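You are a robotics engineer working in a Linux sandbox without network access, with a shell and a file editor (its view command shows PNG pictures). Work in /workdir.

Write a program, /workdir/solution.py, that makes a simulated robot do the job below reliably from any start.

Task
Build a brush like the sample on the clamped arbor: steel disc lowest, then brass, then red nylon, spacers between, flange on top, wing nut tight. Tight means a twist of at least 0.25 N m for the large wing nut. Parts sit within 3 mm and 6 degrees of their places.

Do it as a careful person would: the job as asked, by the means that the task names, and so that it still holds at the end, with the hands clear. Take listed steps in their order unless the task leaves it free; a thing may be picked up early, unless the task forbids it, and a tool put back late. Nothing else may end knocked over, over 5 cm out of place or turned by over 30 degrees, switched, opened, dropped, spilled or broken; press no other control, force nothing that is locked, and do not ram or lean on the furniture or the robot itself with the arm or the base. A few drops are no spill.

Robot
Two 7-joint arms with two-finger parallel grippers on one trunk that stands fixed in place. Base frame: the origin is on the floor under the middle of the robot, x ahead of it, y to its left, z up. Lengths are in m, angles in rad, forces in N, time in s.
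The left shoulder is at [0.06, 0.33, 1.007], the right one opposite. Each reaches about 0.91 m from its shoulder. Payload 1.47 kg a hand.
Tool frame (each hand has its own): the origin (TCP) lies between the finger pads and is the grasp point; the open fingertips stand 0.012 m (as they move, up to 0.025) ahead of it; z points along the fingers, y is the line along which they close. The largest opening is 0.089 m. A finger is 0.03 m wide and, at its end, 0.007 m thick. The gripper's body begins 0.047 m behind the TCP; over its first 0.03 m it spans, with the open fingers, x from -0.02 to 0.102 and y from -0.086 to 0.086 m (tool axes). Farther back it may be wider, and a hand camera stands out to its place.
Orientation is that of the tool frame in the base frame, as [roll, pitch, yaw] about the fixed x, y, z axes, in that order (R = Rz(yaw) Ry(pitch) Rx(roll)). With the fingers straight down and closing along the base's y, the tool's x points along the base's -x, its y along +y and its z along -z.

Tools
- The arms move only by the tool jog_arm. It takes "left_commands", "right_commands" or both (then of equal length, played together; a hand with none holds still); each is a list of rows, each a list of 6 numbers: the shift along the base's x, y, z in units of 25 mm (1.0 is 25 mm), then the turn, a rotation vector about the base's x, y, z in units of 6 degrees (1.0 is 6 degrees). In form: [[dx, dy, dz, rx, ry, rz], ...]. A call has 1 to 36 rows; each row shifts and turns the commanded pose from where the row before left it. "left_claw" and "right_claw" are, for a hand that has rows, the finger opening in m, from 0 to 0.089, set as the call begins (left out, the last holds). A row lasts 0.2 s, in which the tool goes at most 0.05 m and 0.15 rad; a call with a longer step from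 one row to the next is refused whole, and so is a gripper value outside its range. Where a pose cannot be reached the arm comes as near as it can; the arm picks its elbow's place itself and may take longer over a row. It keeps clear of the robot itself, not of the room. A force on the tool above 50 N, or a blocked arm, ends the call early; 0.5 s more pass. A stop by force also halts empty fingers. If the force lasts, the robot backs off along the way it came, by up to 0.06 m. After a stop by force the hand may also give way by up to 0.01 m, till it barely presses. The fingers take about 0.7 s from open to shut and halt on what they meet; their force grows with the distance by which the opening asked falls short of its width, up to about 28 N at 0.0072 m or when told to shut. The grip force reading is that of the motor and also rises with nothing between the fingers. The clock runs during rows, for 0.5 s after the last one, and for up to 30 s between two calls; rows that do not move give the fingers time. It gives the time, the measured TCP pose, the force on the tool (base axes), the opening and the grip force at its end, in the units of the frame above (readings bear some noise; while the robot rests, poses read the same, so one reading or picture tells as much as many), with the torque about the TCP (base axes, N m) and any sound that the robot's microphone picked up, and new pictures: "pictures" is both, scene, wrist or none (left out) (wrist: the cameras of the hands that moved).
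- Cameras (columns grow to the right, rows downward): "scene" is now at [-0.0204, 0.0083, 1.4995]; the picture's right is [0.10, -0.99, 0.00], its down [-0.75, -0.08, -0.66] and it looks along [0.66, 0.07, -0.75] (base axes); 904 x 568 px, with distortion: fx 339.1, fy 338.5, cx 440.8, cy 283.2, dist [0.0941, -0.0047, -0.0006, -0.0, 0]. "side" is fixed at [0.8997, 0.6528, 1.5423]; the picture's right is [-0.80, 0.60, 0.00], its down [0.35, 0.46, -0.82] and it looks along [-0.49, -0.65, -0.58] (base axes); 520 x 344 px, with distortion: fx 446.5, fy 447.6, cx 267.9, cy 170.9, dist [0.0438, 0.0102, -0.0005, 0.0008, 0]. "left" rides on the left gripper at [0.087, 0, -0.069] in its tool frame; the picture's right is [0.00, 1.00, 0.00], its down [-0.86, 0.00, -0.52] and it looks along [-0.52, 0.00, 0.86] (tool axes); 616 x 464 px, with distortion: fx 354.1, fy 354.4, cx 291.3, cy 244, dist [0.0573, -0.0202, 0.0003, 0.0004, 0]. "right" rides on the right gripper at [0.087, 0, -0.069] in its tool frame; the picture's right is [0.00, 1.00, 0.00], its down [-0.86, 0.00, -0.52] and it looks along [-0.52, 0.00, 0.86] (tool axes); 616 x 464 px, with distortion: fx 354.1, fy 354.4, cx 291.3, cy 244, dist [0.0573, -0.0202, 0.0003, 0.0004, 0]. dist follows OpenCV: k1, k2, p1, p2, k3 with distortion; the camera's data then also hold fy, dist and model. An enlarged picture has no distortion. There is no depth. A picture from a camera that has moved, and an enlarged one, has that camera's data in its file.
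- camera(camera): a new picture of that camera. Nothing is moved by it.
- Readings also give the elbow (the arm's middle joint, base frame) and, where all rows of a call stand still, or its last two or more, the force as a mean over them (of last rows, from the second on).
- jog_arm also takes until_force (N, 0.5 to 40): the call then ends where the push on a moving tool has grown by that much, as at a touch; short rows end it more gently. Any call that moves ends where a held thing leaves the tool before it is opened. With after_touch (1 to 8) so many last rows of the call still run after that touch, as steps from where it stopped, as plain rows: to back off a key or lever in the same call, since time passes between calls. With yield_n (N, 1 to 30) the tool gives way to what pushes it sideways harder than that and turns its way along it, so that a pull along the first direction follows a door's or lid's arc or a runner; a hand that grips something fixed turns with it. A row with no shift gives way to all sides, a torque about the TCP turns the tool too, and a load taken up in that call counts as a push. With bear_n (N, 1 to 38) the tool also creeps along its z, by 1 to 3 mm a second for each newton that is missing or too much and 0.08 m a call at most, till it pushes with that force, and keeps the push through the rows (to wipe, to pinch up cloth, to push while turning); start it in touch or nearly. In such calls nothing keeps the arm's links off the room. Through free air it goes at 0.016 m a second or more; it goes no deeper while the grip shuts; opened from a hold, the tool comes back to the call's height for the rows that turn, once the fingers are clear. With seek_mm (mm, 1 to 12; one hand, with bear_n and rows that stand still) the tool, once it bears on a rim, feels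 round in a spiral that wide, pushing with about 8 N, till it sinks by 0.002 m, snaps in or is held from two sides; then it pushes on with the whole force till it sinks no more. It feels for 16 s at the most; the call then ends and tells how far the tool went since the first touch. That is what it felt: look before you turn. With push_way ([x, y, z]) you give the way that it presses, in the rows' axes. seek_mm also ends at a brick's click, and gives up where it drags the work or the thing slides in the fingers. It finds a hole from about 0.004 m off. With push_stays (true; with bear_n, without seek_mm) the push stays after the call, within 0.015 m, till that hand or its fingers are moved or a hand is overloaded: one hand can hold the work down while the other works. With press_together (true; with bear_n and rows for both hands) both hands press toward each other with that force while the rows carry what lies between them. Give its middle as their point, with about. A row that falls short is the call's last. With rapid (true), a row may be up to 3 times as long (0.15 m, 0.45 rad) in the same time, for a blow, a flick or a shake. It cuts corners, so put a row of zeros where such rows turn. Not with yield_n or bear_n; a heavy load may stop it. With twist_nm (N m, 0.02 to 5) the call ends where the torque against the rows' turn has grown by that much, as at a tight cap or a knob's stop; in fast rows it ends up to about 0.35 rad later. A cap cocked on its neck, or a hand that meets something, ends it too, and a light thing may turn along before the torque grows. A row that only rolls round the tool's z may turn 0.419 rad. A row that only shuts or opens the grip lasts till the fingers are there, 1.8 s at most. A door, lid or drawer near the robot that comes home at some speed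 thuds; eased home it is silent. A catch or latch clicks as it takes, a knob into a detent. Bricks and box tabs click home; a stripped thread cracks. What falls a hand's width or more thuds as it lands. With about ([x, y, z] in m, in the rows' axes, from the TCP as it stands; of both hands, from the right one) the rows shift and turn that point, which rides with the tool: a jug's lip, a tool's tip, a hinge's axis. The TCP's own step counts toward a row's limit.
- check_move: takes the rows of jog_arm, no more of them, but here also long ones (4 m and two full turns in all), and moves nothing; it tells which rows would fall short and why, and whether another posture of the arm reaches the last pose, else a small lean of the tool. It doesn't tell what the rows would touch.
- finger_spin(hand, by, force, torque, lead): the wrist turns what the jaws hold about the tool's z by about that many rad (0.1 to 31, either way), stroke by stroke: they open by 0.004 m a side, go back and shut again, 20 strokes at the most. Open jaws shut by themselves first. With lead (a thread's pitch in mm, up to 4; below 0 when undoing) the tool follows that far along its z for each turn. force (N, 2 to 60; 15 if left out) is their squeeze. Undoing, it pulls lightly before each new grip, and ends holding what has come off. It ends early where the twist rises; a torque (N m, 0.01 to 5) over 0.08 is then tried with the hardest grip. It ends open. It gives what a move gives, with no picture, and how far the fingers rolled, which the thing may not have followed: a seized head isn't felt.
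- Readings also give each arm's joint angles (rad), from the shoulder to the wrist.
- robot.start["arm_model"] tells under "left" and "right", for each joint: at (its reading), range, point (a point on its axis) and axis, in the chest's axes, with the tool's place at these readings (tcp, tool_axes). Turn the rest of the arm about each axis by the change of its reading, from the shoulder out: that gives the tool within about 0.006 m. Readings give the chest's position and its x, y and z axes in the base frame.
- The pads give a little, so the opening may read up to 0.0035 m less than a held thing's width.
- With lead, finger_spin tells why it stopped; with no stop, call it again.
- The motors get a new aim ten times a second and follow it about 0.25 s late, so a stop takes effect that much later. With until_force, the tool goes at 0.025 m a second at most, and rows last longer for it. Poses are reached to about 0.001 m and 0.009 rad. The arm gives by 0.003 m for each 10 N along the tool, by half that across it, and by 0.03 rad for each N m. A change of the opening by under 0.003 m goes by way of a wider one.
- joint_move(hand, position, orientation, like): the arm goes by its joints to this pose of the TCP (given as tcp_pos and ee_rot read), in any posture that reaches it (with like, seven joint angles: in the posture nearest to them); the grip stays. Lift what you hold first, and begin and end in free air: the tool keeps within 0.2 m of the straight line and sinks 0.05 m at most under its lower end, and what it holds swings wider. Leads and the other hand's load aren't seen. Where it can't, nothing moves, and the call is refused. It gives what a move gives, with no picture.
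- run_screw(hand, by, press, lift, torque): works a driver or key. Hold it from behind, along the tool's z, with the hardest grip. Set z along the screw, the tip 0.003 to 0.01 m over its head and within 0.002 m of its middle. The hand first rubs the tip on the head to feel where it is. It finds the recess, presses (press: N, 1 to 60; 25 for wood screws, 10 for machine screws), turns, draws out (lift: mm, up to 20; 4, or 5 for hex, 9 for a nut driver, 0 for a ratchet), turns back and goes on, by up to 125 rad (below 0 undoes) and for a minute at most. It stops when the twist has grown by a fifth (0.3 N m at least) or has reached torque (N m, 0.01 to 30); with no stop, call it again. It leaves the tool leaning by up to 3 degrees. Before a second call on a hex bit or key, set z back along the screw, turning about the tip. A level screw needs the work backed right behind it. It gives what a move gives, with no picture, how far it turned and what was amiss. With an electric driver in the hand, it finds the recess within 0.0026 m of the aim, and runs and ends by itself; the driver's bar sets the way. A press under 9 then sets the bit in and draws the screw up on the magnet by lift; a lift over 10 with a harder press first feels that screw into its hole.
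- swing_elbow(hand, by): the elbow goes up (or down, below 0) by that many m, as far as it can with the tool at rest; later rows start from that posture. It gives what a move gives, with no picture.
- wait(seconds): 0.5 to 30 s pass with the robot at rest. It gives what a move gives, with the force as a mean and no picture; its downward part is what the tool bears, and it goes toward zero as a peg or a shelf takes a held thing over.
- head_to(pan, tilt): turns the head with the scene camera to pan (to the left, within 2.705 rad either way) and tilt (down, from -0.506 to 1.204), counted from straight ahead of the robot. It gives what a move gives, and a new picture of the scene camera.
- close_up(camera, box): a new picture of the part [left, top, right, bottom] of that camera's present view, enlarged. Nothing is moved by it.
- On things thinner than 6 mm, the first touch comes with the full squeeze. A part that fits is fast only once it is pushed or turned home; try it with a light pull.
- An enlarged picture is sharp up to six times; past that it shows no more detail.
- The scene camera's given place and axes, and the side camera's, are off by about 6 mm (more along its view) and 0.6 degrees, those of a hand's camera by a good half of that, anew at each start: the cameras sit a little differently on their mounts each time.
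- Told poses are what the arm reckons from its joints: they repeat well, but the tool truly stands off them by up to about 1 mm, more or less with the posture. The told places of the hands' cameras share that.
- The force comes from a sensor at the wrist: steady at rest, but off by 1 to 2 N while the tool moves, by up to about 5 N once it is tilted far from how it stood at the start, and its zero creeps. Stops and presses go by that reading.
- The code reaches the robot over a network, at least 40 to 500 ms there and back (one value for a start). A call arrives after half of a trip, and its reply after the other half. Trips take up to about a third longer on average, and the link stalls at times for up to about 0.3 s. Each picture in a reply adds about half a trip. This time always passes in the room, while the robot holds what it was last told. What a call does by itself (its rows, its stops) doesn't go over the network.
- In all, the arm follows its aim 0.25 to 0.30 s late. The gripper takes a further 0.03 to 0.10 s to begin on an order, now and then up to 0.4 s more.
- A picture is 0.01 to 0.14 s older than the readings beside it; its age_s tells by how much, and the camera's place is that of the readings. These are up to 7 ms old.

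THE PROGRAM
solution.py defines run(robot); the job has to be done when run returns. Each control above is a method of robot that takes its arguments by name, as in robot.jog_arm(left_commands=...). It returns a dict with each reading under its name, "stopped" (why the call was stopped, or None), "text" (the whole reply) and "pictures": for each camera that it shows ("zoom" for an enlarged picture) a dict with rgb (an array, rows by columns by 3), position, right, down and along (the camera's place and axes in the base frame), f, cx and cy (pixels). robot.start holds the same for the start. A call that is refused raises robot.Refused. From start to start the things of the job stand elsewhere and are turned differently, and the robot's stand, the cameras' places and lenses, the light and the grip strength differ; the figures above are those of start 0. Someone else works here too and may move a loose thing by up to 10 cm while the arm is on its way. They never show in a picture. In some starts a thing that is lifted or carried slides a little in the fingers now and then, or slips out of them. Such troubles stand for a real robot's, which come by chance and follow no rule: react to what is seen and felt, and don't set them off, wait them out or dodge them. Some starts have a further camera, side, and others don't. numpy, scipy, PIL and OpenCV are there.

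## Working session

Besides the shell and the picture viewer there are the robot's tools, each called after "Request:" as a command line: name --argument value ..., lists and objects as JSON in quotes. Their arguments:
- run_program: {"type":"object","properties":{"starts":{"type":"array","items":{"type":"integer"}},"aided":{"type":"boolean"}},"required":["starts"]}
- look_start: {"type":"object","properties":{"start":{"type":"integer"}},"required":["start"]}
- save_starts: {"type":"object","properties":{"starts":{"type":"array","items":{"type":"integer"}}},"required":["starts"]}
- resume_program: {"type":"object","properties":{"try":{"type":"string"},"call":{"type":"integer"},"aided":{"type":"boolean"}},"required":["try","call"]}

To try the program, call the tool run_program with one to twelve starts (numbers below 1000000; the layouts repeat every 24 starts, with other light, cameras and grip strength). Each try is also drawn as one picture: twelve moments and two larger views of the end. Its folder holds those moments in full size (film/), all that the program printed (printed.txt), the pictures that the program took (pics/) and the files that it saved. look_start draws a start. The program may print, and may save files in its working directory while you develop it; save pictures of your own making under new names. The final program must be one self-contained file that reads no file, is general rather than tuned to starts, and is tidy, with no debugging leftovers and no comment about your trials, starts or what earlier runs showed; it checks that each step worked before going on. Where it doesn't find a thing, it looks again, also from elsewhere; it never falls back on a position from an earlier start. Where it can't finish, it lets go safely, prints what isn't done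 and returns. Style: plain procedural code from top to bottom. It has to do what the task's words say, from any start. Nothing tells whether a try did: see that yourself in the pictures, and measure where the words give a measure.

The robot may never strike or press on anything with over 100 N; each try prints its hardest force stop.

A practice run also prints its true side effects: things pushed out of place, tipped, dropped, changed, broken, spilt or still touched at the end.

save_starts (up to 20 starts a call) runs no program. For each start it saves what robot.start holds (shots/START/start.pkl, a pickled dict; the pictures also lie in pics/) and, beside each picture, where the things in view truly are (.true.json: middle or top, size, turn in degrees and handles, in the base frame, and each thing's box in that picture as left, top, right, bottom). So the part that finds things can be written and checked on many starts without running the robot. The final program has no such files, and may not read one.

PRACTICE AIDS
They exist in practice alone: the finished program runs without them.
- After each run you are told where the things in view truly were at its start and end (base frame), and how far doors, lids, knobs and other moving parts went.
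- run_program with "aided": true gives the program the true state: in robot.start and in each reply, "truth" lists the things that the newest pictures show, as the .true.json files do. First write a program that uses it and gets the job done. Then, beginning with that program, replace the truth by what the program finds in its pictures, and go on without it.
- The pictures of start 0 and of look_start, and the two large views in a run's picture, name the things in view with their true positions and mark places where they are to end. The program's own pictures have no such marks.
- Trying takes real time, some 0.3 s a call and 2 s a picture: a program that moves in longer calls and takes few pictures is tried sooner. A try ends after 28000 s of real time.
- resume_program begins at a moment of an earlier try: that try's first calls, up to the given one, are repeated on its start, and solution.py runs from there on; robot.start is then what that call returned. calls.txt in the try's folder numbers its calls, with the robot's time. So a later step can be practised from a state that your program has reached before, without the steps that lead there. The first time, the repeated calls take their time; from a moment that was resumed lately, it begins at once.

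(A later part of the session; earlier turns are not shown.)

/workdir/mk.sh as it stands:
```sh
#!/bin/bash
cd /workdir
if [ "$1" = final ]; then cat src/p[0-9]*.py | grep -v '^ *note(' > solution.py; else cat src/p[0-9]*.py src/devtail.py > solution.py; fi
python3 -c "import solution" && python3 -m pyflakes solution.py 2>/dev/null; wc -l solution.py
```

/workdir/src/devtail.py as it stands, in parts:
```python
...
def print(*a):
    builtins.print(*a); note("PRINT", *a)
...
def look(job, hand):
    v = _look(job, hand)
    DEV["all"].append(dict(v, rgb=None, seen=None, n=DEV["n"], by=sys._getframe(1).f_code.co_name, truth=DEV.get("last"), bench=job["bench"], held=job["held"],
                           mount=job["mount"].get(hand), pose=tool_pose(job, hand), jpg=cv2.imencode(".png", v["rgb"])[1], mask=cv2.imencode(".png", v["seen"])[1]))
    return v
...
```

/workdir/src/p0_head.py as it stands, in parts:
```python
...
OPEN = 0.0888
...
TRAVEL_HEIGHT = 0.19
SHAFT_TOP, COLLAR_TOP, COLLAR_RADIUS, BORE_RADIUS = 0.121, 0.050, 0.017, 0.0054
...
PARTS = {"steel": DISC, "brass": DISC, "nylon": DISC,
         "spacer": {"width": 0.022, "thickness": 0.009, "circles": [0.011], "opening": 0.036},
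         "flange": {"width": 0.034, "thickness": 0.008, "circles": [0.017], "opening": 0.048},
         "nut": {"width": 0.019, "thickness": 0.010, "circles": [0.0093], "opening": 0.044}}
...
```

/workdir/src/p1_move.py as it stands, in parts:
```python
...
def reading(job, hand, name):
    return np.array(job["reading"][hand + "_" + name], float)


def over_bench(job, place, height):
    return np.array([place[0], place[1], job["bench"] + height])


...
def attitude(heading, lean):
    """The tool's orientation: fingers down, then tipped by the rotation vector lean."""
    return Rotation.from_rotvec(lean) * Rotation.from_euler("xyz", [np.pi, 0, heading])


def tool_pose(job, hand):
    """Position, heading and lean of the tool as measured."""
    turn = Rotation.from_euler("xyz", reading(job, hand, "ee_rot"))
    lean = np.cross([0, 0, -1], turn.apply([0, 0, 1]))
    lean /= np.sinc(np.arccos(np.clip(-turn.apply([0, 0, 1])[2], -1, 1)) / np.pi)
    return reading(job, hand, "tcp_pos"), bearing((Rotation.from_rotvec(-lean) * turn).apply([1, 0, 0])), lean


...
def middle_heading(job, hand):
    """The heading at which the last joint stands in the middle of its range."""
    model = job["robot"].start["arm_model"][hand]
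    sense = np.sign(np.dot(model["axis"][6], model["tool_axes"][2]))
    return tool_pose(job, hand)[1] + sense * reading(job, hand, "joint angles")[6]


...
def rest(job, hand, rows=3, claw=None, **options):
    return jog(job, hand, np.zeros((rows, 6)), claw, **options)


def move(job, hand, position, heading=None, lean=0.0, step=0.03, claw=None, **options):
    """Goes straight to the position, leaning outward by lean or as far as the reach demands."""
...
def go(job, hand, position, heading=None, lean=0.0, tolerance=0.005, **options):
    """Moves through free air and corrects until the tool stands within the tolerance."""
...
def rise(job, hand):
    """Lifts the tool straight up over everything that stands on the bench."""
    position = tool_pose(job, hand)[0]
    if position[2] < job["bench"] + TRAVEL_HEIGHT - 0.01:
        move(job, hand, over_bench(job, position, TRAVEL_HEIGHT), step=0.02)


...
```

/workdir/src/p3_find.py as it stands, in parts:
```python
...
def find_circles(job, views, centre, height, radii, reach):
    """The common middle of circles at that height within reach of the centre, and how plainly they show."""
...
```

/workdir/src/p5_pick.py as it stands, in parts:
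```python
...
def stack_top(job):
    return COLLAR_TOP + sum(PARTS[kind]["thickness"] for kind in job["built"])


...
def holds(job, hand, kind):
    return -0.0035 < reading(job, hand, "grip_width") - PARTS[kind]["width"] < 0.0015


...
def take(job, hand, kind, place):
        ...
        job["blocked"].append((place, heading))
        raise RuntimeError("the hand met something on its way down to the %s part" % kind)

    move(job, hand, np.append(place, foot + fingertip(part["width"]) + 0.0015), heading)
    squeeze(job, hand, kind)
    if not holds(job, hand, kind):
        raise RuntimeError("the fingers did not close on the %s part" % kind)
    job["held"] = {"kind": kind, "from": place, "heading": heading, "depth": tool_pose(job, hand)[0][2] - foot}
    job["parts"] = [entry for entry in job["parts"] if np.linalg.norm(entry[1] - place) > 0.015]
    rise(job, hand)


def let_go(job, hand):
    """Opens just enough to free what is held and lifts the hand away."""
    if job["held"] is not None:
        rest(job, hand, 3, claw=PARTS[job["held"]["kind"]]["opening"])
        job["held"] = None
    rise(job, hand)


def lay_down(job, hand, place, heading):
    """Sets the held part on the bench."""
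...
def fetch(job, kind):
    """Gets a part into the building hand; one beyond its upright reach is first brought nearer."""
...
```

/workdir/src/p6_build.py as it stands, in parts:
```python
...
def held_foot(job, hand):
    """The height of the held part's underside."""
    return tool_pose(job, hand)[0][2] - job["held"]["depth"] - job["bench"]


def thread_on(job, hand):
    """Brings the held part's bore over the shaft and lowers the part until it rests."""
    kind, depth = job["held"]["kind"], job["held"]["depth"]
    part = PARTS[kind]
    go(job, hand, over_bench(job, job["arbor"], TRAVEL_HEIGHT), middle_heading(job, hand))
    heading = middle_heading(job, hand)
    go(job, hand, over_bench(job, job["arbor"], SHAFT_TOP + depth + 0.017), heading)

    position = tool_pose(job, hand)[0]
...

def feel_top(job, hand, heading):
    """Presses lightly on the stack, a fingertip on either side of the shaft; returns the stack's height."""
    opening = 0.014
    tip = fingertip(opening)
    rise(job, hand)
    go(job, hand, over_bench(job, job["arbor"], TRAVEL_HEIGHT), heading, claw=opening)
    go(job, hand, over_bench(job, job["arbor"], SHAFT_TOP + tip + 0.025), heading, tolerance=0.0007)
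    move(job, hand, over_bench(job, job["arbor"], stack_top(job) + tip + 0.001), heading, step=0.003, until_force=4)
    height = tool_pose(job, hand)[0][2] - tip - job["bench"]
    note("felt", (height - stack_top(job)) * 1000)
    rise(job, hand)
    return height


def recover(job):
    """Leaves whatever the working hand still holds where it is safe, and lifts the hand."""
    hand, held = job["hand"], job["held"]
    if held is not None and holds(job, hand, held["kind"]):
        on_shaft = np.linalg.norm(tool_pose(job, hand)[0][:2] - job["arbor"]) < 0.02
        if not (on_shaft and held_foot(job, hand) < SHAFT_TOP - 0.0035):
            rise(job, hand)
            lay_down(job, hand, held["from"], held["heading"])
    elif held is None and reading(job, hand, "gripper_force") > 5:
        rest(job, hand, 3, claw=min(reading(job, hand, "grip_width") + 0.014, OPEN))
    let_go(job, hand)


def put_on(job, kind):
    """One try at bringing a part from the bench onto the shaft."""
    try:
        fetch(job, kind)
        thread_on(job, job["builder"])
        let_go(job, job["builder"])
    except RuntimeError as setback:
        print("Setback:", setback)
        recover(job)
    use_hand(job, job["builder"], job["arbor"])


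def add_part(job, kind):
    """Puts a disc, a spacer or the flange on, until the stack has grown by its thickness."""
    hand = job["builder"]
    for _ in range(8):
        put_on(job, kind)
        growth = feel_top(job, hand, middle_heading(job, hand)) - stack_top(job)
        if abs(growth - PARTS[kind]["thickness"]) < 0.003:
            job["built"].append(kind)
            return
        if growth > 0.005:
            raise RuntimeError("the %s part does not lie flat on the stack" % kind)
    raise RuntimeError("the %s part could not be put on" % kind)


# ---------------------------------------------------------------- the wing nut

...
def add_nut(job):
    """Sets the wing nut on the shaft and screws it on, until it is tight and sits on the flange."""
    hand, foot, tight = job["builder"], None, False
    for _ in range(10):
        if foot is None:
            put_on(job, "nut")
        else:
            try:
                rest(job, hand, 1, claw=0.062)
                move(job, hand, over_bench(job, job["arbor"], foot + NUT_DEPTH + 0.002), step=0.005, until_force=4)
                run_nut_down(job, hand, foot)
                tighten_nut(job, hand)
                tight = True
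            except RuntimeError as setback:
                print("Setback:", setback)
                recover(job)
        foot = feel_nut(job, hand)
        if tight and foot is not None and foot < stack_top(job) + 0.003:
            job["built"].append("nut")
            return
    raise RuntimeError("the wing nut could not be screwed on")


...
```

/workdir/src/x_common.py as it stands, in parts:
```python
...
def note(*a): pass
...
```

```bash
cd /workdir && cat pk.py && ls runs/021_start138 && python3 pk.py 3 runs/021_start138/top.pkl runs/021_start138/zoom.pkl runs/021_start138/zoom2.pkl; cat dv.py dev.py; cat solution.py | tail -30 | cut -c1-200
```

```text
import pickle,sys,cv2,numpy as np
ims=[cv2.resize(pickle.load(open(f,'rb'))['rgb'],(616,464)) for f in sys.argv[2:]]
n=int(sys.argv[1])
while len(ims)%n: ims.append(ims[0]*0)
cv2.imwrite('/workdir/pics/a.png',np.vstack([np.hstack(ims[k:k+n]) for k in range(0,len(ims),n)])[...,::-1])
calls.txt
film
film.png
pics
printed.txt
solution.py
top.pkl
zoom.pkl
zoom2.pkl
import pickle,sys,cv2,numpy as np
# dv.py cols filter run...   filter is a python expression on v
ims=[]
for f in sys.argv[3:]:
    j=pickle.load(open(f'/workdir/runs/{f}/dev.pkl','rb'))
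    for i,v in enumerate(j['all']):
        n=v['n'];by=v['by']
        if eval(sys.argv[2]):
            im=cv2.imdecode(v['jpg'],1); m=cv2.imdecode(v['mask'],0); im[m==0,1]//=2
            cv2.putText(im,f"{f} {n} {by}",(5,18),0,.55,(255,255,0),1); ims.append(im)
n=int(sys.argv[1])
while len(ims)%n: ims.append(ims[0]*0)
im=np.vstack([np.hstack(ims[k:k+n]) for k in range(0,len(ims),n)])[...,::-1]
if im.shape[1]>1900: im=cv2.resize(im,None,fx=1848/im.shape[1],fy=1848/im.shape[1],interpolation=cv2.INTER_AREA)
cv2.imwrite('/workdir/pics/a.png',im)
import pickle,sys,time,glob,os
exec(''.join(open(f).read() for f in sorted(glob.glob('/workdir/src/p[0-9]*.py'))))
np.set_printoptions(precision=4,suppress=True,linewidth=200)
def jobs(pat='runs/018_start*'):
    for d in sorted(glob.glob(pat)):
        if os.path.exists(d+'/job.pkl'):
            job=pickle.load(open(d+'/job.pkl','rb')); job['id']=d.split('start')[-1]
            job['robot']=type('R',(),{'start':job.get('start')})
            yield job
KEY={'steel brush disc':'steel','brass brush disc':'brass','nylon brush disc':'nylon','arbor spacer':'spacer','clamping flange':'flange','large wing nut':'nut'}
def parts(job): return [(KEY[t['name']],np.array(t['centre'][:2]),t['yaw']) for t in job['truth'] if t['name'] in KEY]
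def grey(a): return np.repeat(np.uint8(np.clip(a,0,1)*255)[...,None],3,2)
def col(c): return np.uint8(np.clip(np.exp(c)*[100,75,60],0,255))
def save(ims,n,f='pics/a.png'):
    ims=list(ims)
    while len(ims)%n: ims.append(ims[0]*0)
    cv2.imwrite(f,np.vstack([np.hstack(ims[k:k+n]) for k in range(0,len(ims),n)])[...,::-1])
    try:
        if job["hand"] is not None:
            recover(job)
            park(job, job["hand"])
    except (RuntimeError, robot.Refused) as failure:
        print("The hand could not be taken clear:", failure)


import pickle
np.set_printoptions(precision=4, suppress=True, linewidth=200)
def note(*a): pass
def resumed(robot, run):
    j = pickle.load(open("/workdir/runs/%s/dev.pkl" % run, "rb")) if False else STATE
    class R:
        def __getattr__(self, n): return j["start"] if n == "start" else getattr(robot, n)
    job = dict(j, robot=R(), reading=robot.wait(seconds=.5), views=[], held=None)
    return job
def tr(job, name="wing"):
    return [(t["centre"], t["yaw"], t["tilt"]) for t in job["reading"].get("truth", []) if name in t["name"]]
def st(job, h, tag=""):
    r = job["reading"]; print(tag, r[h + "_tcp_pos"], r[h + "_force"], r[h + "_grip_width"], r[h + "_gripper_force"], tr(job), r["stopped"] and r["stopped"][:50])
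import base64
STATE = pickle.loads(base64.b64decode(b'gASV/QwAAAAAAAB9lCiMBGhhbmSUjAVyaWdodJSMBW1vdW50lH2UKIwEbGVmdJSMFm51bXB5Ll9jb3JlLm11bHRpYXJyYXmUjAxfcmVjb25zdHJ1Y3SUk5SMBW51bXB5lIwHbmRhcnJheZSTlEsAhZRDAWKUh5RS
def run(robot):
    job=resumed(robot,""); h="left"
    rise(job,h)
    v=look_down(job,h,np.array([.656,.048])); pickle.dump(v,open("top.pkl","wb"))
    r=robot.close_up(camera=h,box=[240,190,360,280]); pickle.dump(make_view(r["pictures"]["zoom"],h),open("zoom.pkl","wb")); print([t for t in r["truth"] if "wing" in t["name"]])
    go(job,h,over_bench(job,(.64,.03),.17),np.radians(-100))
    r=robot.close_up(camera=h,box=[200,130,400,280]); pickle.dump(make_view(r["pictures"]["zoom"],h),open("zoom2.pkl","wb"))
```

View /workdir/pics/a.png

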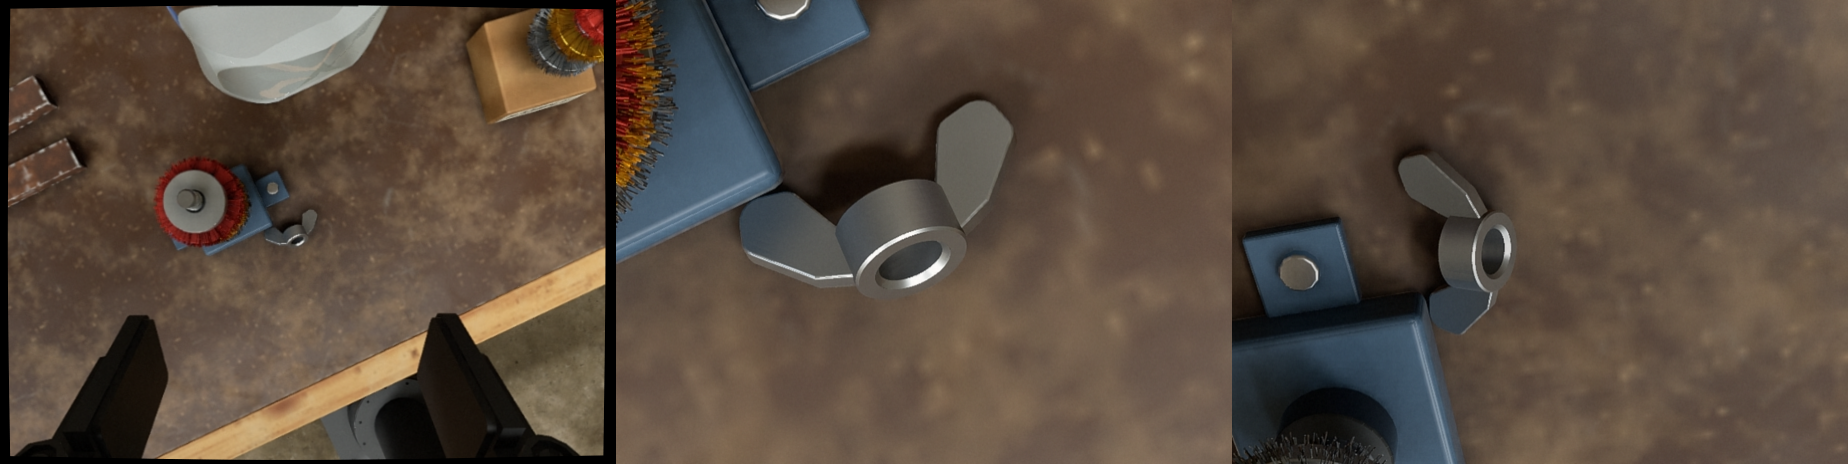

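```bash
cd /workdir && cat runs/021_start138/printed.txt | cut -c1-900; cat runs/020_start138/log.txt; cat runs/020_start120/log.txt; tail -30 runs/020_start138/moves.txt | cut -c1-220 | head -5
```

```text
[{'name': 'large wing nut', 'centre': [0.656, 0.048, 0.857], 'size': [0.047, 0.019, 0.022], 'yaw': -91.0, 'tilt': 121, 'foot_top_z': [0.844, 0.871]}]
[20] survey left 850.53 [694.62  89.99] ['brass', 'spacer', 'nylon', 'nut', 'steel', 'flange', 'spacer']
[35] held steel [0.27 0.63] 0.54 24.14
[39] seat steel -0.47
[45] felt 9.3
[61] held spacer [-0.69  0.31] 0.59 26.6
[66] seat spacer 47.47
[67] seek [ 0.97 -0.49] -0.93
[72] felt 8.2
[88] held brass [0.18 0.  ] 0.62 24.34
[91] seat brass 49.63
[92] seek [ 1.44 -0.37] -0.87
[99] felt 9.2
[115] held spacer [0.26 0.35] 0.56 26.3
[118] seat spacer 39.07
[119] seek [ 2.29 -0.25] -0.53
[124] felt 8.2
[140] held nylon [2.48 5.43] 0.05 23.74
[140] PRINT Setback: the nylon part does not sit straight in the fingers
[148] felt 0.1
[166] held nylon [-1.4   0.09] 0.68 24.04
[170] seat nylon -0.67
[175] felt 9.5
[219] PRINT Setback: the flange part lies beyond the left arm's reach
[225] felt 0.2
[261] held flange [0.1  0.14] 0.62 26.5
[267] seat flange -1.03
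[272] felt 7.4
[289] held nut [8.88 7.68] 0.0 26.3
[289] PRINT Setback: the nut part does not sit straight in the fingers
[294] wings 132.35
[300] felt 1.5
[342] PRINT Not done: no nut part is to be seen on the bench. Still missing: tight nut.
[20] survey left 850.27 [593.87 -59.52] ['spacer', 'brass', 'steel', 'nylon', 'flange', 'spacer']
[35] held steel [-0.34 -0.43] 0.55 24.04
[38] seat steel 0.09
[43] felt 9.76
[59] held spacer [-1.15 -0.5 ] 0.48 26.7
[64] seat spacer -0.67
[71] felt 8.76
[78] PRINT Setback: the brass part no longer lies under the hand
[83] felt 1.56
[101] held brass [-2.79 -0.57] 0.67 24.34
[104] seat brass -0.11
[111] felt 9.86
[127] held spacer [-1.52 -0.38] 0.48 26.6
[133] seat spacer -0.67
[140] felt 8.96
[156] held nylon [ 5.25 -1.15] 0.6 23.74
[158] seat nylon 38.09
[159] seek [ 5.62 -1.13] 5.29
[160] seat nylon 5.29
[161] seek [5.62 0.03] 5.49
[162] seat nylon 5.49
[163] seek [ 5.63 -0.19] 5.39
[171] felt 9.66
[189] held flange [-0.9  -0.98] 0.57 26.5
[192] seat flange -0.77
[197] felt 7.86
[211] PRINT Setback: the left arm was stopped on its way
[215] wings 101.41
[218] felt 0.46
[236] held nut [-0.48 -1.27] 0.31 27.1
[239] seat nut -0.77
[244] wings 132.35
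[248] felt 18.46
[257] pressed 8.32 8.63
[262] pressed 7.57 7.33
[267] pressed 6.82 6.13
[274] stroke 6.07 False
[279] stroke 5.32 False
[284] stroke 4.57 False
[288] stroke 3.82 False
[293] stroke 3.07 False
[298] stroke 2.32 False
[304] stroke 1.57 False
[311] stroke 0.82 False
[315] stroke 0.07 False
[322] stroke -0.5 True
[335] twists [0.15 0.14 0.13 0.15 0.13 0.23 0.24 0.31 0.37 0.41 0.42 0.57 0.56]
[341] wings 92.82
[344] felt 9.46
[345] PRINT The brush is built and its wing nut is tight.
294 move l 688.9 [0.6944, 0.0898, 1.0404] [-3.14, -0.075, -0.366] F [0.5, 0.3, -0.1] Tz 0.01 w 0.0887 q7 -0.113 {} []
295 move l 694.0 [0.6948, 0.0897, 1.0406] [3.108, 0.064, 2.309] F [0.4, 0.1, 0.1] Tz 0.01 w 0.0136 q7 2.527 {'left_claw': 0.014} []
296 move l 695.4 [0.694, 0.0903, 1.0219] [3.122, 0.042, 2.309] F [0.5, 0.1, -0.1] Tz 0.01 w 0.0136 q7 2.515 {} []
297 move l 696.8 [0.6954, 0.0898, 1.0213] [3.117, 0.035, 2.309] F [0.6, 0.3, -0.1] Tz 0.01 w 0.0136 q7 2.527 {} []
298 move l 698.2 [0.6941, 0.0898, 1.0211] [3.122, 0.042, 2.309] F [0.5, 0.2, -0.1] Tz 0.02 w 0.0136 q7 2.515 {} []
```

```bash
cd /workdir && for r in runs/020_start*; do echo $r; grep -n -B2 -A1 "left the tool" $r/moves.txt | cut -c1-260; done; ls runs | tail -8
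```

```text
runs/020_start120
176-209 squeeze l 455.6 [0.4459, -0.1379, 0.8769] [-3.14, 0.003, -1.497] F [-0.9, 0.7, -0.5] Tz 0.0 w 0.0185 q7 -0.646 {'left_claw': 0.0} []
177-210 move l 458.4 [0.4459, -0.1376, 1.0406] [3.138, -0.002, -1.497] F [-0.9, 0.7, -1.3] Tz 0.0 w 0.0185 q7 -0.635 {} []
178:211 move l 460.6 [0.5936, -0.0588, 1.0396] [3.141, -0.012, -0.864] F [-1.0, 0.3, -0.4] Tz 0.0 w 0.0 q7 -0.274 {} ['heard: thud', 'stopped in row 8 (left hand): the held thing left the tool; the commanded pose is now the measured one']
179-212 let_go l 462.2 [0.5936, -0.0589, 1.0395] [3.141, -0.012, -0.864] F [-1.1, 0.6, -0.9] Tz 0.0 w 0.0439 q7 -0.274 {'left_claw': 0.044} []
runs/020_start138
112-135 move l 322.0 [0.702, 0.1953, 0.8736] [-3.138, 0.002, 1.101] F [0.1, -0.4, -0.3] Tz 0.01 w 0.0655 q7 0.965 {} []
113-136 squeeze l 323.4 [0.702, 0.1953, 0.8738] [-3.138, 0.002, 1.101] F [0.0, -0.2, 0.2] Tz 0.0 w 0.0508 q7 0.967 {'left_claw': 0.032} []
114:137 move l 326.4 [0.7027, 0.1949, 1.0398] [-3.138, 0.002, 1.103] F [0.1, -0.5, -0.2] Tz 0.01 w 0.0325 q7 1.133 {} ['heard: thud', 'stopped in row 11 (left hand): the held thing left the tool; the commanded pose is now the measured one']
115-138 move l 329.4 [0.6948, 0.0898, 1.0412] [3.115, -0.068, -0.03] F [0.0, -0.5, -0.5] Tz 0.01 w 0.0325 q7 0.187 {} []
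--
167-206 move r 475.7 [0.6835, -0.0388, 0.8755] [3.135, -0.005, 2.639] F [0.2, 0.1, -0.9] Tz 0.0 w 0.0484 q7 -2.056 {} []
168-207 squeeze r 476.8 [0.6836, -0.0388, 0.8757] [3.135, -0.005, 2.639] F [0.3, 0.1, -0.9] Tz 0.0 w 0.0328 q7 -2.056 {'right_claw': 0.014000000000000002} []
169:208 move r 478.9 [0.6845, -0.0381, 0.9743] [3.089, 0.037, 2.641] F [0.2, -0.6, -0.6] Tz 0.0 w 0.0145 q7 -2.079 {} ['stopped in row 7 (right hand): the held thing left the tool; the commanded pose is now the measured one']
170-209 move r 483.8 [0.5738, 0.1203, 1.0392] [-3.126, -0.096, 0.565] F [0.2, 0.1, -0.9] Tz -0.01 w 0.0145 q7 0.194 {} []
--
236-284 move l 672.0 [0.6253, 0.0482, 0.8764] [3.14, -0.002, -1.932] F [0.4, 0.3, -0.2] Tz 0.02 w 0.0435 q7 -1.574 {} []
237-285 squeeze l 673.4 [0.6252, 0.0481, 0.8763] [3.14, -0.002, -1.932] F [0.3, 0.1, 0.1] Tz 0.01 w 0.0183 q7 -1.574 {'left_claw': 0.0} []
238:286 move l 675.5 [0.6251, 0.0487, 0.9728] [3.14, -0.003, -1.932] F [1.0, 0.3, -0.9] Tz 0.0 w 0.0 q7 -1.548 {} ['stopped in row 7 (left hand): the held thing left the tool; the commanded pose is now the measured one']
239-287 move l 679.1 [0.695, 0.0895, 1.0426] [-3.138, -0.071, -0.384] F [0.5, 0.0, -0.3] Tz 0.01 w 0.0 q7 -0.106 {} []
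018_start138
018_start139
018_start141
018_start142
019_start120
020_start120
020_start138
021_start138
```

```bash
cd /workdir && cp -r src src_v1 && python3 - <<'EOF'
import re
p='src/p5_pick.py'; s=open(p).read()
s=s.replace('''    job["parts"] = [entry for entry in job["parts"] if np.linalg.norm(entry[1] - place) > 0.015]
    rise(job, hand)
''','''    job["parts"] = [entry for entry in job["parts"] if np.linalg.norm(entry[1] - place) > 0.015]
    rise(job, hand)
    if not holds(job, hand, kind):
        raise RuntimeError("the %s part slipped out of the fingers" % kind)
''')
open(p,'w').write(s)

p='src/p6_build.py'; s=open(p).read()
a=s.index('def thread_on'); b=s.index('def feel_top')
s=s[:a]+'''def lower_to(job, hand, place, heading, foot, step):
    """Lowers the held part until its underside is at that height or it meets something."""
    move(job, hand, over_bench(job, place, foot + job["held"]["depth"]), heading, step=step, until_force=4)
    if not holds(job, hand, job["held"]["kind"]):
        raise RuntimeError("the %s part slipped out of the fingers" % job["held"]["kind"])


def aim_bore(job, hand, heading):
    """Looks at the held part and brings its bore over the shaft; returns where the hand then stands."""
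    kind, depth = job["held"]["kind"], job["held"]["depth"]
    go(job, hand, over_bench(job, job["arbor"], SHAFT_TOP + depth + 0.02), heading)
    position, _, lean = tool_pose(job, hand)
    top = held_foot(job, hand) + PARTS[kind]["thickness"]
    bore, plainness = find_circles(job, [look(job, hand)], position, top, [BORE_RADIUS] + PARTS[kind]["circles"], 0.012)
    if plainness < 0.18 or not holds(job, hand, kind):
        raise RuntimeError("the %s part does not sit straight in the fingers" % kind)
    offset = attitude(heading, lean).inv().apply(over_bench(job, bore, top) - position)
    note("held", kind, offset * 1000, plainness, depth * 1000)
    place = job["arbor"] - attitude(heading, lean).apply(offset * [1, 0, 1])[:2]
    go(job, hand, over_bench(job, place, SHAFT_TOP + depth + 0.01), heading, tolerance=0.0007)
    return place


def thread_on(job, hand):
    """Lowers the held part onto the shaft until it rests; the hand feels for the way where it catches."""
    kind = job["held"]["kind"]
    go(job, hand, over_bench(job, job["arbor"], TRAVEL_HEIGHT), middle_heading(job, hand))
    heading = middle_heading(job, hand)
    for _ in range(3):
        lower_to(job, hand, aim_bore(job, hand, heading), heading, SHAFT_TOP - 0.012, 0.0015)
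        slid = held_foot(job, hand) - SHAFT_TOP
        note("tip", kind, slid * 1000)
        if not 0.001 < slid < 0.009:
            break
        job["held"]["depth"] += slid + 0.001

    seat = SHAFT_TOP - 0.006 if kind == "nut" else stack_top(job)
    for _ in range(4):
        if seat + 0.0025 < held_foot(job, hand) < SHAFT_TOP - 0.0035:
            lower_to(job, hand, tool_pose(job, hand)[0], heading, seat - 0.004, 0.003)
        caught = held_foot(job, hand)
        note("seat", kind, (caught - seat) * 1000)
        if caught < seat + 0.0025:
            return
        rest(job, hand, 4, bear_n=4, seek_mm=5)
        note("seek", (held_foot(job, hand) - seat) * 1000)
        if held_foot(job, hand) > SHAFT_TOP - 0.0035:
            raise RuntimeError("the %s part does not go onto the shaft" % kind)
        if held_foot(job, hand) > caught - 0.002:
            return


'''+s[b:]
a=s.index('def recover'); b=s.index('# ---------------------------------------------------------------- the wing nut')
s=s[:a]+'''def recover(job):
    """Leaves whatever the working hand still holds where it is safe, and lifts the hand."""
    hand, held = job["hand"], job["held"]
    if held is not None and holds(job, hand, held["kind"]):
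        on_shaft = np.linalg.norm(tool_pose(job, hand)[0][:2] - job["arbor"]) < 0.02
        if not (on_shaft and held_foot(job, hand) < SHAFT_TOP - 0.0035):
            rise(job, hand)
            lay_down(job, hand, held["from"], held["heading"])
    elif held is not None:
        job["parts"].append((held["kind"], tool_pose(job, hand)[0][:2]))
    elif reading(job, hand, "gripper_force") > 5:
        rest(job, hand, 3, claw=min(reading(job, hand, "grip_width") + 0.014, OPEN))
    let_go(job, hand)


def put_on(job, kind):
    """One try at bringing a part from the bench onto the shaft; tells whether it may have got there."""
    carried = False
    try:
        fetch(job, kind)
        carried = True
        thread_on(job, job["builder"])
        let_go(job, job["builder"])
    except RuntimeError as setback:
        print("Setback:", setback)
        recover(job)
    return carried


def add_part(job, kind):
    """Puts a disc, a spacer or the flange on, until the stack has grown by its thickness."""
    hand = job["builder"]
    for _ in range(10):
        if put_on(job, kind):
            growth = feel_top(job, hand, middle_heading(job, hand)) - stack_top(job)
            if abs(growth - PARTS[kind]["thickness"]) < 0.003:
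                job["built"].append(kind)
                return
            if growth > 0.005:
                raise RuntimeError("the %s part does not lie flat on the stack" % kind)
    raise RuntimeError("the %s part could not be put on" % kind)


'''+s[b:]
s=s.replace('''        if foot is None:
            put_on(job, "nut")
        else:
            try:''','''        if foot is None and not put_on(job, "nut"):
            continue
        if foot is not None:
            try:''').replace("    for _ in range(10):\n        if foot is None and","    for _ in range(14):\n        if foot is None and")
open(p,'w').write(s)
EOF
./mk.sh; cat summ.py
```

```text
939 solution.py
import json,pickle,glob
for s in range(24):
    d=pickle.load(open(f'shots/{s}/start.pkl','rb'))
    th={}
    for f in glob.glob(f'shots/{s}/pics/*.true.json'):
        for t in json.load(open(f))['things']:
            th[(t['name'],tuple(t['centre']))]=t
    print(s,d['left_tcp_pos'],d['right_tcp_pos'],d['head pan, tilt'],d['chest position'],list(d['pictures']))
    print('    ','; '.join(f"{k[0].split()[0] if 'spacer' not in k[0] else 'sp'} {k[1][0]:.2f},{k[1][1]:.2f},{k[1][2]:.3f}" for k,t in sorted(th.items())))
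```

Request:
run_program --starts '[145,147,151,154,156,158,160,163,165,166]' --aided true

```text
start 145: the program ran to its end; ended at 901 s after 406 calls; force stops 0; side effects: none; picture: runs/022_start145/film.png
truly, at the start (base frame, m): steel brush disc middle [0.569, 0.124, 0.855], turned -81.0 degrees; arbor spacer middle [0.638, -0.165, 0.854], turned -106.0 degrees; brass brush disc middle [0.614, 0.234, 0.855], turned -93.0 degrees; arbor spacer middle [0.673, 0.057, 0.854], turned -99.0 degrees; nylon brush disc middle [0.673, 0.135, 0.855], turned -110.0 degrees; clamping flange middle [0.647, -0.115, 0.854], turned -76.0 degrees; large wing nut middle [0.568, -0.057, 0.861], turned -83.0 degrees; mounted brush sample middle [0.68, -0.276, 0.915], turned -75.0 degrees
truly, at the end (base frame, m): steel brush disc middle [0.645, -0.01, 0.905], turned -177.0 degrees; arbor spacer middle [0.645, -0.01, 0.914], turned 46.0 degrees; brass brush disc middle [0.645, -0.01, 0.924], turned -104.0 degrees; arbor spacer middle [0.645, -0.01, 0.933], turned 78.0 degrees; nylon brush disc middle [0.645, -0.01, 0.943], turned -175.0 degrees; clamping flange middle [0.645, -0.01, 0.952], turned 4.0 degrees; large wing nut middle [0.645, -0.01, 0.967], turned -10.0 degrees
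truly, parts that move: wire wheel switch turns from 0 (shut) to 35 (open) degrees: -0 at the start, -0 to -0 on the way, -0 at the end; wire wheel turns from 0 (shut) to 360 (open) degrees: 0 at the start, 0 to 0 on the way, 0 at the end
Setback: the left arm was stopped on its way
Setback: the spacer part lies beyond the right arm's reach
Setback: the left arm was stopped on its way
The brush is built and its wing nut is tight.

start 147: the program ran to its end; ended at 828 s after 352 calls; force stops 0; side effects: none; picture: runs/022_start147/film.png
truly, at the start (base frame, m): steel brush disc middle [0.533, -0.049, 0.855], turned -115.0 degrees; arbor spacer middle [0.517, -0.113, 0.854], turned -100.0 degrees; brass brush disc middle [0.675, 0.096, 0.855], turned -115.0 degrees; arbor spacer middle [0.572, 0.063, 0.854], turned -111.0 degrees; nylon brush disc middle [0.63, -0.033, 0.855], turned -74.0 degrees; clamping flange middle [0.643, -0.232, 0.854], turned -99.0 degrees; large wing nut middle [0.558, -0.261, 0.861], turned -124.0 degrees
truly, at the end (base frame, m): steel brush disc middle [0.645, -0.11, 0.905], turned -90.0 degrees; arbor spacer middle [0.645, -0.11, 0.933], turned 103.0 degrees; brass brush disc middle [0.645, -0.11, 0.924], turned -87.0 degrees; arbor spacer middle [0.645, -0.11, 0.914], turned -172.0 degrees; nylon brush disc middle [0.645, -0.11, 0.943], turned 175.0 degrees; clamping flange middle [0.645, -0.11, 0.952], turned 138.0 degrees; large wing nut middle [0.645, -0.11, 0.967], turned 160.0 degrees
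truly, parts that move: wire wheel switch turns from 0 (shut) to 35 (open) degrees: -0 at the start, -0 to -0 on the way, -0 at the end; wire wheel turns from 0 (shut) to 360 (open) degrees: 0 at the start, 0 to 0 on the way, 0 at the end
Setback: the steel part no longer lies under the hand
The brush is built and its wing nut is tight.

start 151: the program ran to its end; ended at 800 s after 353 calls; force stops 0; side effects: none; picture: runs/022_start151/film.png
truly, at the start (base frame, m): steel brush disc middle [0.536, 0.008, 0.855], turned -79.0 degrees; arbor spacer middle [0.57, -0.179, 0.854], turned -75.0 degrees; brass brush disc middle [0.615, 0.21, 0.855], turned -66.0 degrees; arbor spacer middle [0.566, 0.12, 0.854], turned -108.0 degrees; nylon brush disc middle [0.499, 0.102, 0.855], turned -71.0 degrees; clamping flange middle [0.586, -0.124, 0.854], turned -47.0 degrees; large wing nut middle [0.457, -0.059, 0.861], turned 77.0 degrees; mounted brush sample middle [0.651, -0.263, 0.915], turned -91.0 degrees; safety goggles middle [0.73, -0.12, 0.887], turned -90.0 degrees
truly, at the end (base frame, m): steel brush disc middle [0.595, -0.01, 0.905], turned 124.0 degrees; arbor spacer middle [0.595, -0.01, 0.933], turned 52.0 degrees; brass brush disc middle [0.595, -0.01, 0.924], turned 90.0 degrees; arbor spacer middle [0.595, -0.01, 0.914], turned -100.0 degrees; nylon brush disc middle [0.595, -0.01, 0.943], turned -56.0 degrees; clamping flange middle [0.595, -0.01, 0.952], turned 111.0 degrees; large wing nut middle [0.595, -0.01, 0.967], turned 1.0 degrees
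truly, parts that move: wire wheel switch turns from 0 (shut) to 35 (open) degrees: -0 at the start, -0 to -0 on the way, -0 at the end; wire wheel turns from 0 (shut) to 360 (open) degrees: 0 at the start, 0 to 0 on the way, 0 at the end
Setback: the brass part slipped out of the fingers
The brush is built and its wing nut is tight.

start 154: the program ran to its end; ended at 716 s after 316 calls; force stops 0; side effects: none; picture: runs/022_start154/film.png
truly, at the start (base frame, m): steel brush disc middle [0.35, 0.42, 0.855], turned -51.0 degrees; arbor spacer middle [0.522, 0.35, 0.854], turned -46.0 degrees; brass brush disc middle [0.298, 0.606, 0.855], turned 50.0 degrees; arbor spacer middle [0.382, 0.586, 0.854], turned -124.0 degrees; nylon brush disc middle [0.482, 0.529, 0.855], turned -45.0 degrees; clamping flange middle [0.454, 0.367, 0.854], turned -30.0 degrees; large wing nut middle [0.434, 0.277, 0.861], turned 72.0 degrees; safety goggles middle [0.636, 0.467, 0.887], turned -45.0 degrees; mounted brush sample middle [0.579, 0.308, 0.915], turned -45.0 degrees; steel bar middle [0.396, 0.651, 0.856], turned -45.0 degrees; steel bar middle [0.431, 0.686, 0.856], turned -42.0 degrees; wire wheel switch middle [0.64, 0.586, 0.885], turned to -0.0 degrees (shut 0.0, open 35.0); wire wheel middle [0.635, 0.708, 0.98], turned to 0.0 degrees (shut 0.0, open 360.0)
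truly, at the end (base frame, m): steel brush disc middle [0.463, 0.449, 0.905], turned -94.0 degrees; arbor spacer middle [0.463, 0.449, 0.933], turned -136.0 degrees; brass brush disc middle [0.464, 0.449, 0.924], turned -29.0 degrees; arbor spacer middle [0.463, 0.449, 0.914], turned -144.0 degrees; nylon brush disc middle [0.463, 0.449, 0.943], turned -113.0 degrees; clamping flange middle [0.463, 0.449, 0.952], turned 79.0 degrees; large wing nut middle [0.463, 0.449, 0.967], turned 2.0 degrees; steel bar middle [0.396, 0.651, 0.856], turned -45.0 degrees; mounted brush sample middle [0.579, 0.308, 0.915], turned -45.0 degrees; safety goggles middle [0.636, 0.467, 0.887], turned -45.0 degrees; steel bar middle [0.431, 0.686, 0.856], turned -42.0 degrees
truly, parts that move: wire wheel switch turns from 0 (shut) to 35 (open) degrees: -0 at the start, -0 to -0 on the way, -0 at the end; wire wheel turns from 0 (shut) to 360 (open) degrees: 0 at the start, 0 to 0 on the way, 0 at the end
The brush is built and its wing nut is tight.

start 156: the program ran to its end; ended at 722 s after 322 calls; force stops 0; side effects: none; picture: runs/022_start156/film.png
truly, at the start (base frame, m): steel brush disc middle [0.49, 0.178, 0.855], turned -57.0 degrees; arbor spacer middle [0.536, 0.102, 0.854], turned 133.0 degrees; brass brush disc middle [0.628, 0.316, 0.855], turned -109.0 degrees; arbor spacer middle [0.461, 0.254, 0.854], turned -75.0 degrees; nylon brush disc middle [0.695, 0.134, 0.855], turned -97.0 degrees; clamping flange middle [0.562, 0.029, 0.854], turned -74.0 degrees; large wing nut middle [0.576, -0.113, 0.861], turned -62.0 degrees; safety goggles middle [0.73, -0.02, 0.887], turned -90.0 degrees; mounted brush sample middle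 [0.689, -0.172, 0.915], turned -88.0 degrees
truly, at the end (base frame, m): steel brush disc middle [0.595, 0.09, 0.905], turned -85.0 degrees; arbor spacer middle [0.595, 0.09, 0.933], turned -104.0 degrees; brass brush disc middle [0.595, 0.09, 0.924], turned -150.0 degrees; arbor spacer middle [0.595, 0.089, 0.914], turned -115.0 degrees; nylon brush disc middle [0.595, 0.09, 0.943], turned -37.0 degrees; clamping flange middle [0.595, 0.09, 0.952], turned -4.0 degrees; large wing nut middle [0.576, -0.113, 0.861], turned -62.0 degrees
truly, parts that move: wire wheel switch turns from 0 (shut) to 35 (open) degrees: -0 at the start, -0 to -0 on the way, -0 at the end; wire wheel turns from 0 (shut) to 360 (open) degrees: 0 at the start, 0 to 0 on the way, 0 at the end
Setback: the steel part slipped out of the fingers
Setback: the steel part slipped out of the fingers
Setback: the steel part slipped out of the fingers
Setback: the left arm does not reach [0.69 0.13 1.04]
Setback: the left arm does not reach [0.7  0.13 1.04]
Setback: the left arm does not reach [ 0.58 -0.11  1.04]
Setback: the left arm does not reach [ 0.58 -0.11  1.04]
Setback: the left arm does not reach [ 0.58 -0.11  1.04]
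Setback: the left arm does not reach [ 0.58 -0.11  1.04]
Setback: the left arm does not reach [ 0.58 -0.11  1.04]
Setback: the left arm does not reach [ 0.58 -0.11  1.04]
Setback: the left arm does not reach [ 0.58 -0.11  1.04]
Setback: the left arm does not reach [ 0.58 -0.11  1.04]
Setback: the left arm does not reach [ 0.58 -0.11  1.04]
Setback: the left arm does not reach [ 0.58 -0.11  1.04]
Setback: the left arm does not reach [ 0.58 -0.11  1.04]
Setback: the left arm does not reach [ 0.58 -0.11  1.04]
Setback: the left arm does not reach [ 0.58 -0.12  1.04]
Setback: the left arm does not reach [ 0.58 -0.11  1.04]
Not done: the wing nut could not be screwed on. Still missing: tight nut.

start 158: the program ran to its end; ended at 743 s after 306 calls; force stops 0; side effects: none; picture: runs/022_start158/film.png
truly, at the start (base frame, m): steel brush disc middle [0.385, 0.18, 0.855], turned -59.0 degrees; arbor spacer middle [0.418, -0.047, 0.854], turned -78.0 degrees; brass brush disc middle [0.512, 0.315, 0.855], turned 11.0 degrees; arbor spacer middle [0.433, 0.299, 0.854], turned -65.0 degrees; nylon brush disc middle [0.473, 0.185, 0.855], turned -80.0 degrees; clamping flange middle [0.364, 0.075, 0.854], turned -59.0 degrees; large wing nut middle [0.483, -0.152, 0.861], turned -1.0 degrees; mounted brush sample middle [0.394, -0.176, 0.915], turned -82.0 degrees; safety goggles middle [0.63, -0.02, 0.887], turned -90.0 degrees; steel bar middle [0.59, 0.28, 0.856], turned -90.0 degrees; steel bar middle [0.64, 0.28, 0.856], turned -87.0 degrees
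truly, at the end (base frame, m): steel brush disc middle [0.495, 0.09, 0.905], turned -98.0 degrees; arbor spacer middle [0.495, 0.09, 0.933], turned -65.0 degrees; brass brush disc middle [0.495, 0.09, 0.924], turned -165.0 degrees; arbor spacer middle [0.495, 0.09, 0.914], turned -93.0 degrees; nylon brush disc middle [0.495, 0.09, 0.943], turned 157.0 degrees; clamping flange middle [0.495, 0.09, 0.952], turned 92.0 degrees; large wing nut middle [0.495, 0.09, 0.967], turned -45.0 degrees; mounted brush sample middle [0.394, -0.176, 0.915], turned -82.0 degrees
truly, parts that move: wire wheel switch turns from 0 (shut) to 35 (open) degrees: -0 at the start, -0 to -0 on the way, -0 at the end; wire wheel turns from 0 (shut) to 360 (open) degrees: 0 at the start, 0 to 0 on the way, 0 at the end
Setback: the spacer part no longer lies under the hand
The brush is built and its wing nut is tight.

start 160: the program ran to its end; ended at 603 s after 276 calls; force stops 0; side effects: none; picture: runs/022_start160/film.png
truly, at the start (base frame, m): steel brush disc middle [0.41, 0.024, 0.855], turned -80.0 degrees; arbor spacer middle [0.465, -0.18, 0.854], turned -105.0 degrees; brass brush disc middle [0.498, 0.14, 0.855], turned -107.0 degrees; arbor spacer middle [0.359, 0.155, 0.854], turned -89.0 degrees; nylon brush disc middle [0.587, -0.036, 0.855], turned -54.0 degrees; clamping flange middle [0.42, -0.087, 0.854], turned -12.0 degrees; large wing nut middle [0.5, -0.288, 0.861], turned -80.0 degrees; mounted brush sample middle [0.425, -0.322, 0.915], turned -96.0 degrees; safety goggles middle [0.63, -0.17, 0.887], turned -90.0 degrees; steel bar middle [0.59, 0.13, 0.856], turned -90.0 degrees
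truly, at the end (base frame, m): steel brush disc middle [0.495, -0.06, 0.905], turned -66.0 degrees; arbor spacer middle [0.495, -0.06, 0.933], turned -70.0 degrees; brass brush disc middle [0.495, -0.06, 0.924], turned 142.0 degrees; arbor spacer middle [0.495, -0.06, 0.914], turned -52.0 degrees; nylon brush disc middle [0.495, -0.06, 0.943], turned -70.0 degrees; clamping flange middle [0.495, -0.06, 0.952], turned -164.0 degrees; large wing nut middle [0.387, -0.103, 0.857], turned -104.0 degrees; mounted brush sample middle [0.425, -0.322, 0.915], turned -96.0 degrees
truly, parts that move: wire wheel switch turns from 0 (shut) to 35 (open) degrees: -0 at the start, -0 to -0 on the way, -0 at the end; wire wheel turns from 0 (shut) to 360 (open) degrees: 0 at the start, 0 to 0 on the way, 0 at the end
Setback: the brass part slipped out of the fingers
Setback: the right arm was stopped on its way
Setback: the nut part no longer lies where it was
Not done: no nut part is to be seen on the bench. Still missing: tight nut.

start 163: the program ran to its end; ended at 787 s after 304 calls; force stops 0; side effects: none; picture: runs/022_start163/film.png
truly, at the start (base frame, m): steel brush disc middle [0.446, 0.134, 0.855], turned -59.0 degrees; arbor spacer middle [0.435, -0.013, 0.854], turned -57.0 degrees; brass brush disc middle [0.5, 0.336, 0.855], turned -85.0 degrees; arbor spacer middle [0.462, 0.228, 0.854], turned 2.0 degrees; nylon brush disc middle [0.547, 0.203, 0.855], turned -108.0 degrees; clamping flange middle [0.647, 0.109, 0.854], turned 170.0 degrees; large wing nut middle [0.48, -0.084, 0.861], turned -65.0 degrees; mounted brush sample middle [0.491, -0.169, 0.915], turned -99.0 degrees; safety goggles middle [0.68, -0.02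, 0.887], turned -90.0 degrees
truly, at the end (base frame, m): steel brush disc middle [0.545, 0.09, 0.905], turned -97.0 degrees; arbor spacer middle [0.545, 0.09, 0.933], turned -94.0 degrees; brass brush disc middle [0.545, 0.09, 0.924], turned 107.0 degrees; arbor spacer middle [0.545, 0.09, 0.914], turned -43.0 degrees; nylon brush disc middle [0.545, 0.09, 0.943], turned 89.0 degrees; clamping flange middle [0.545, 0.09, 0.952], turned 81.0 degrees; large wing nut middle [0.545, 0.09, 0.967], turned -84.0 degrees
truly, parts that move: wire wheel switch turns from 0 (shut) to 35 (open) degrees: -0 at the start, -0 to -0 on the way, -0 at the end; wire wheel turns from 0 (shut) to 360 (open) degrees: 0 at the start, 0 to 0 on the way, 0 at the end
The brush is built and its wing nut is tight.

start 165: the program ran to its end; ended at 702 s after 307 calls; force stops 0; side effects: none; picture: runs/022_start165/film.png
truly, at the start (base frame, m): steel brush disc middle [0.528, -0.006, 0.855], turned -80.0 degrees; arbor spacer middle [0.515, -0.086, 0.854], turned -62.0 degrees; brass brush disc middle [0.613, 0.187, 0.855], turned -95.0 degrees; arbor spacer middle [0.537, 0.219, 0.854], turned -102.0 degrees; nylon brush disc middle [0.526, 0.105, 0.855], turned -55.0 degrees; clamping flange middle [0.601, -0.119, 0.854], turned -171.0 degrees; large wing nut middle [0.447, -0.071, 0.861], turned -61.0 degrees; mounted brush sample middle [0.6, -0.271, 0.915], turned -115.0 degrees; safety goggles middle [0.73, -0.12, 0.887], turned -90.0 degrees
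truly, at the end (base frame, m): steel brush disc middle [0.595, -0.01, 0.905], turned -125.0 degrees; arbor spacer middle [0.595, -0.01, 0.914], turned -92.0 degrees; brass brush disc middle [0.595, -0.01, 0.924], turned 97.0 degrees; arbor spacer middle [0.595, -0.01, 0.933], turned -97.0 degrees; nylon brush disc middle [0.595, -0.01, 0.943], turned -63.0 degrees; clamping flange middle [0.595, -0.01, 0.952], turned -50.0 degrees; large wing nut middle [0.595, -0.01, 0.967], turned -53.0 degrees
truly, parts that move: wire wheel switch turns from 0 (shut) to 35 (open) degrees: -0 at the start, -0 to -0 on the way, -0 at the end; wire wheel turns from 0 (shut) to 360 (open) degrees: 0 at the start, 0 to 0 on the way, 0 at the end
Setback: the brass part no longer lies under the hand
The brush is built and its wing nut is tight.

start 166: the program ran to its end; ended at 858 s after 339 calls; force stops 0; side effects: none; picture: runs/022_start166/film.png
truly, at the start (base frame, m): steel brush disc middle [0.582, -0.098, 0.855], turned -118.0 degrees; arbor spacer middle [0.491, -0.168, 0.854], turned -120.0 degrees; brass brush disc middle [0.662, 0.118, 0.855], turned -105.0 degrees; arbor spacer middle [0.618, 0.055, 0.854], turned -85.0 degrees; nylon brush disc middle [0.601, -0.017, 0.855], turned -83.0 degrees; clamping flange middle [0.624, -0.183, 0.854], turned -86.0 degrees; large wing nut middle [0.554, -0.265, 0.861], turned 18.0 degrees
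truly, at the end (base frame, m): steel brush disc middle [0.645, -0.11, 0.905], turned -116.0 degrees; arbor spacer middle [0.645, -0.11, 0.933], turned 173.0 degrees; brass brush disc middle [0.645, -0.11, 0.924], turned -97.0 degrees; arbor spacer middle [0.645, -0.11, 0.914], turned -119.0 degrees; nylon brush disc middle [0.645, -0.11, 0.943], turned 179.0 degrees; clamping flange middle [0.645, -0.11, 0.952], turned 51.0 degrees; large wing nut middle [0.645, -0.11, 0.967], turned -39.0 degrees; mounted brush sample middle [0.567, -0.346, 0.915], turned -67.0 degrees
truly, parts that move: wire wheel switch turns from 0 (shut) to 35 (open) degrees: -0 at the start, -0 to -0 on the way, -0 at the end; wire wheel turns from 0 (shut) to 360 (open) degrees: 0 at the start, 0 to 0 on the way, 0 at the end
The brush is built and its wing nut is tight.
```

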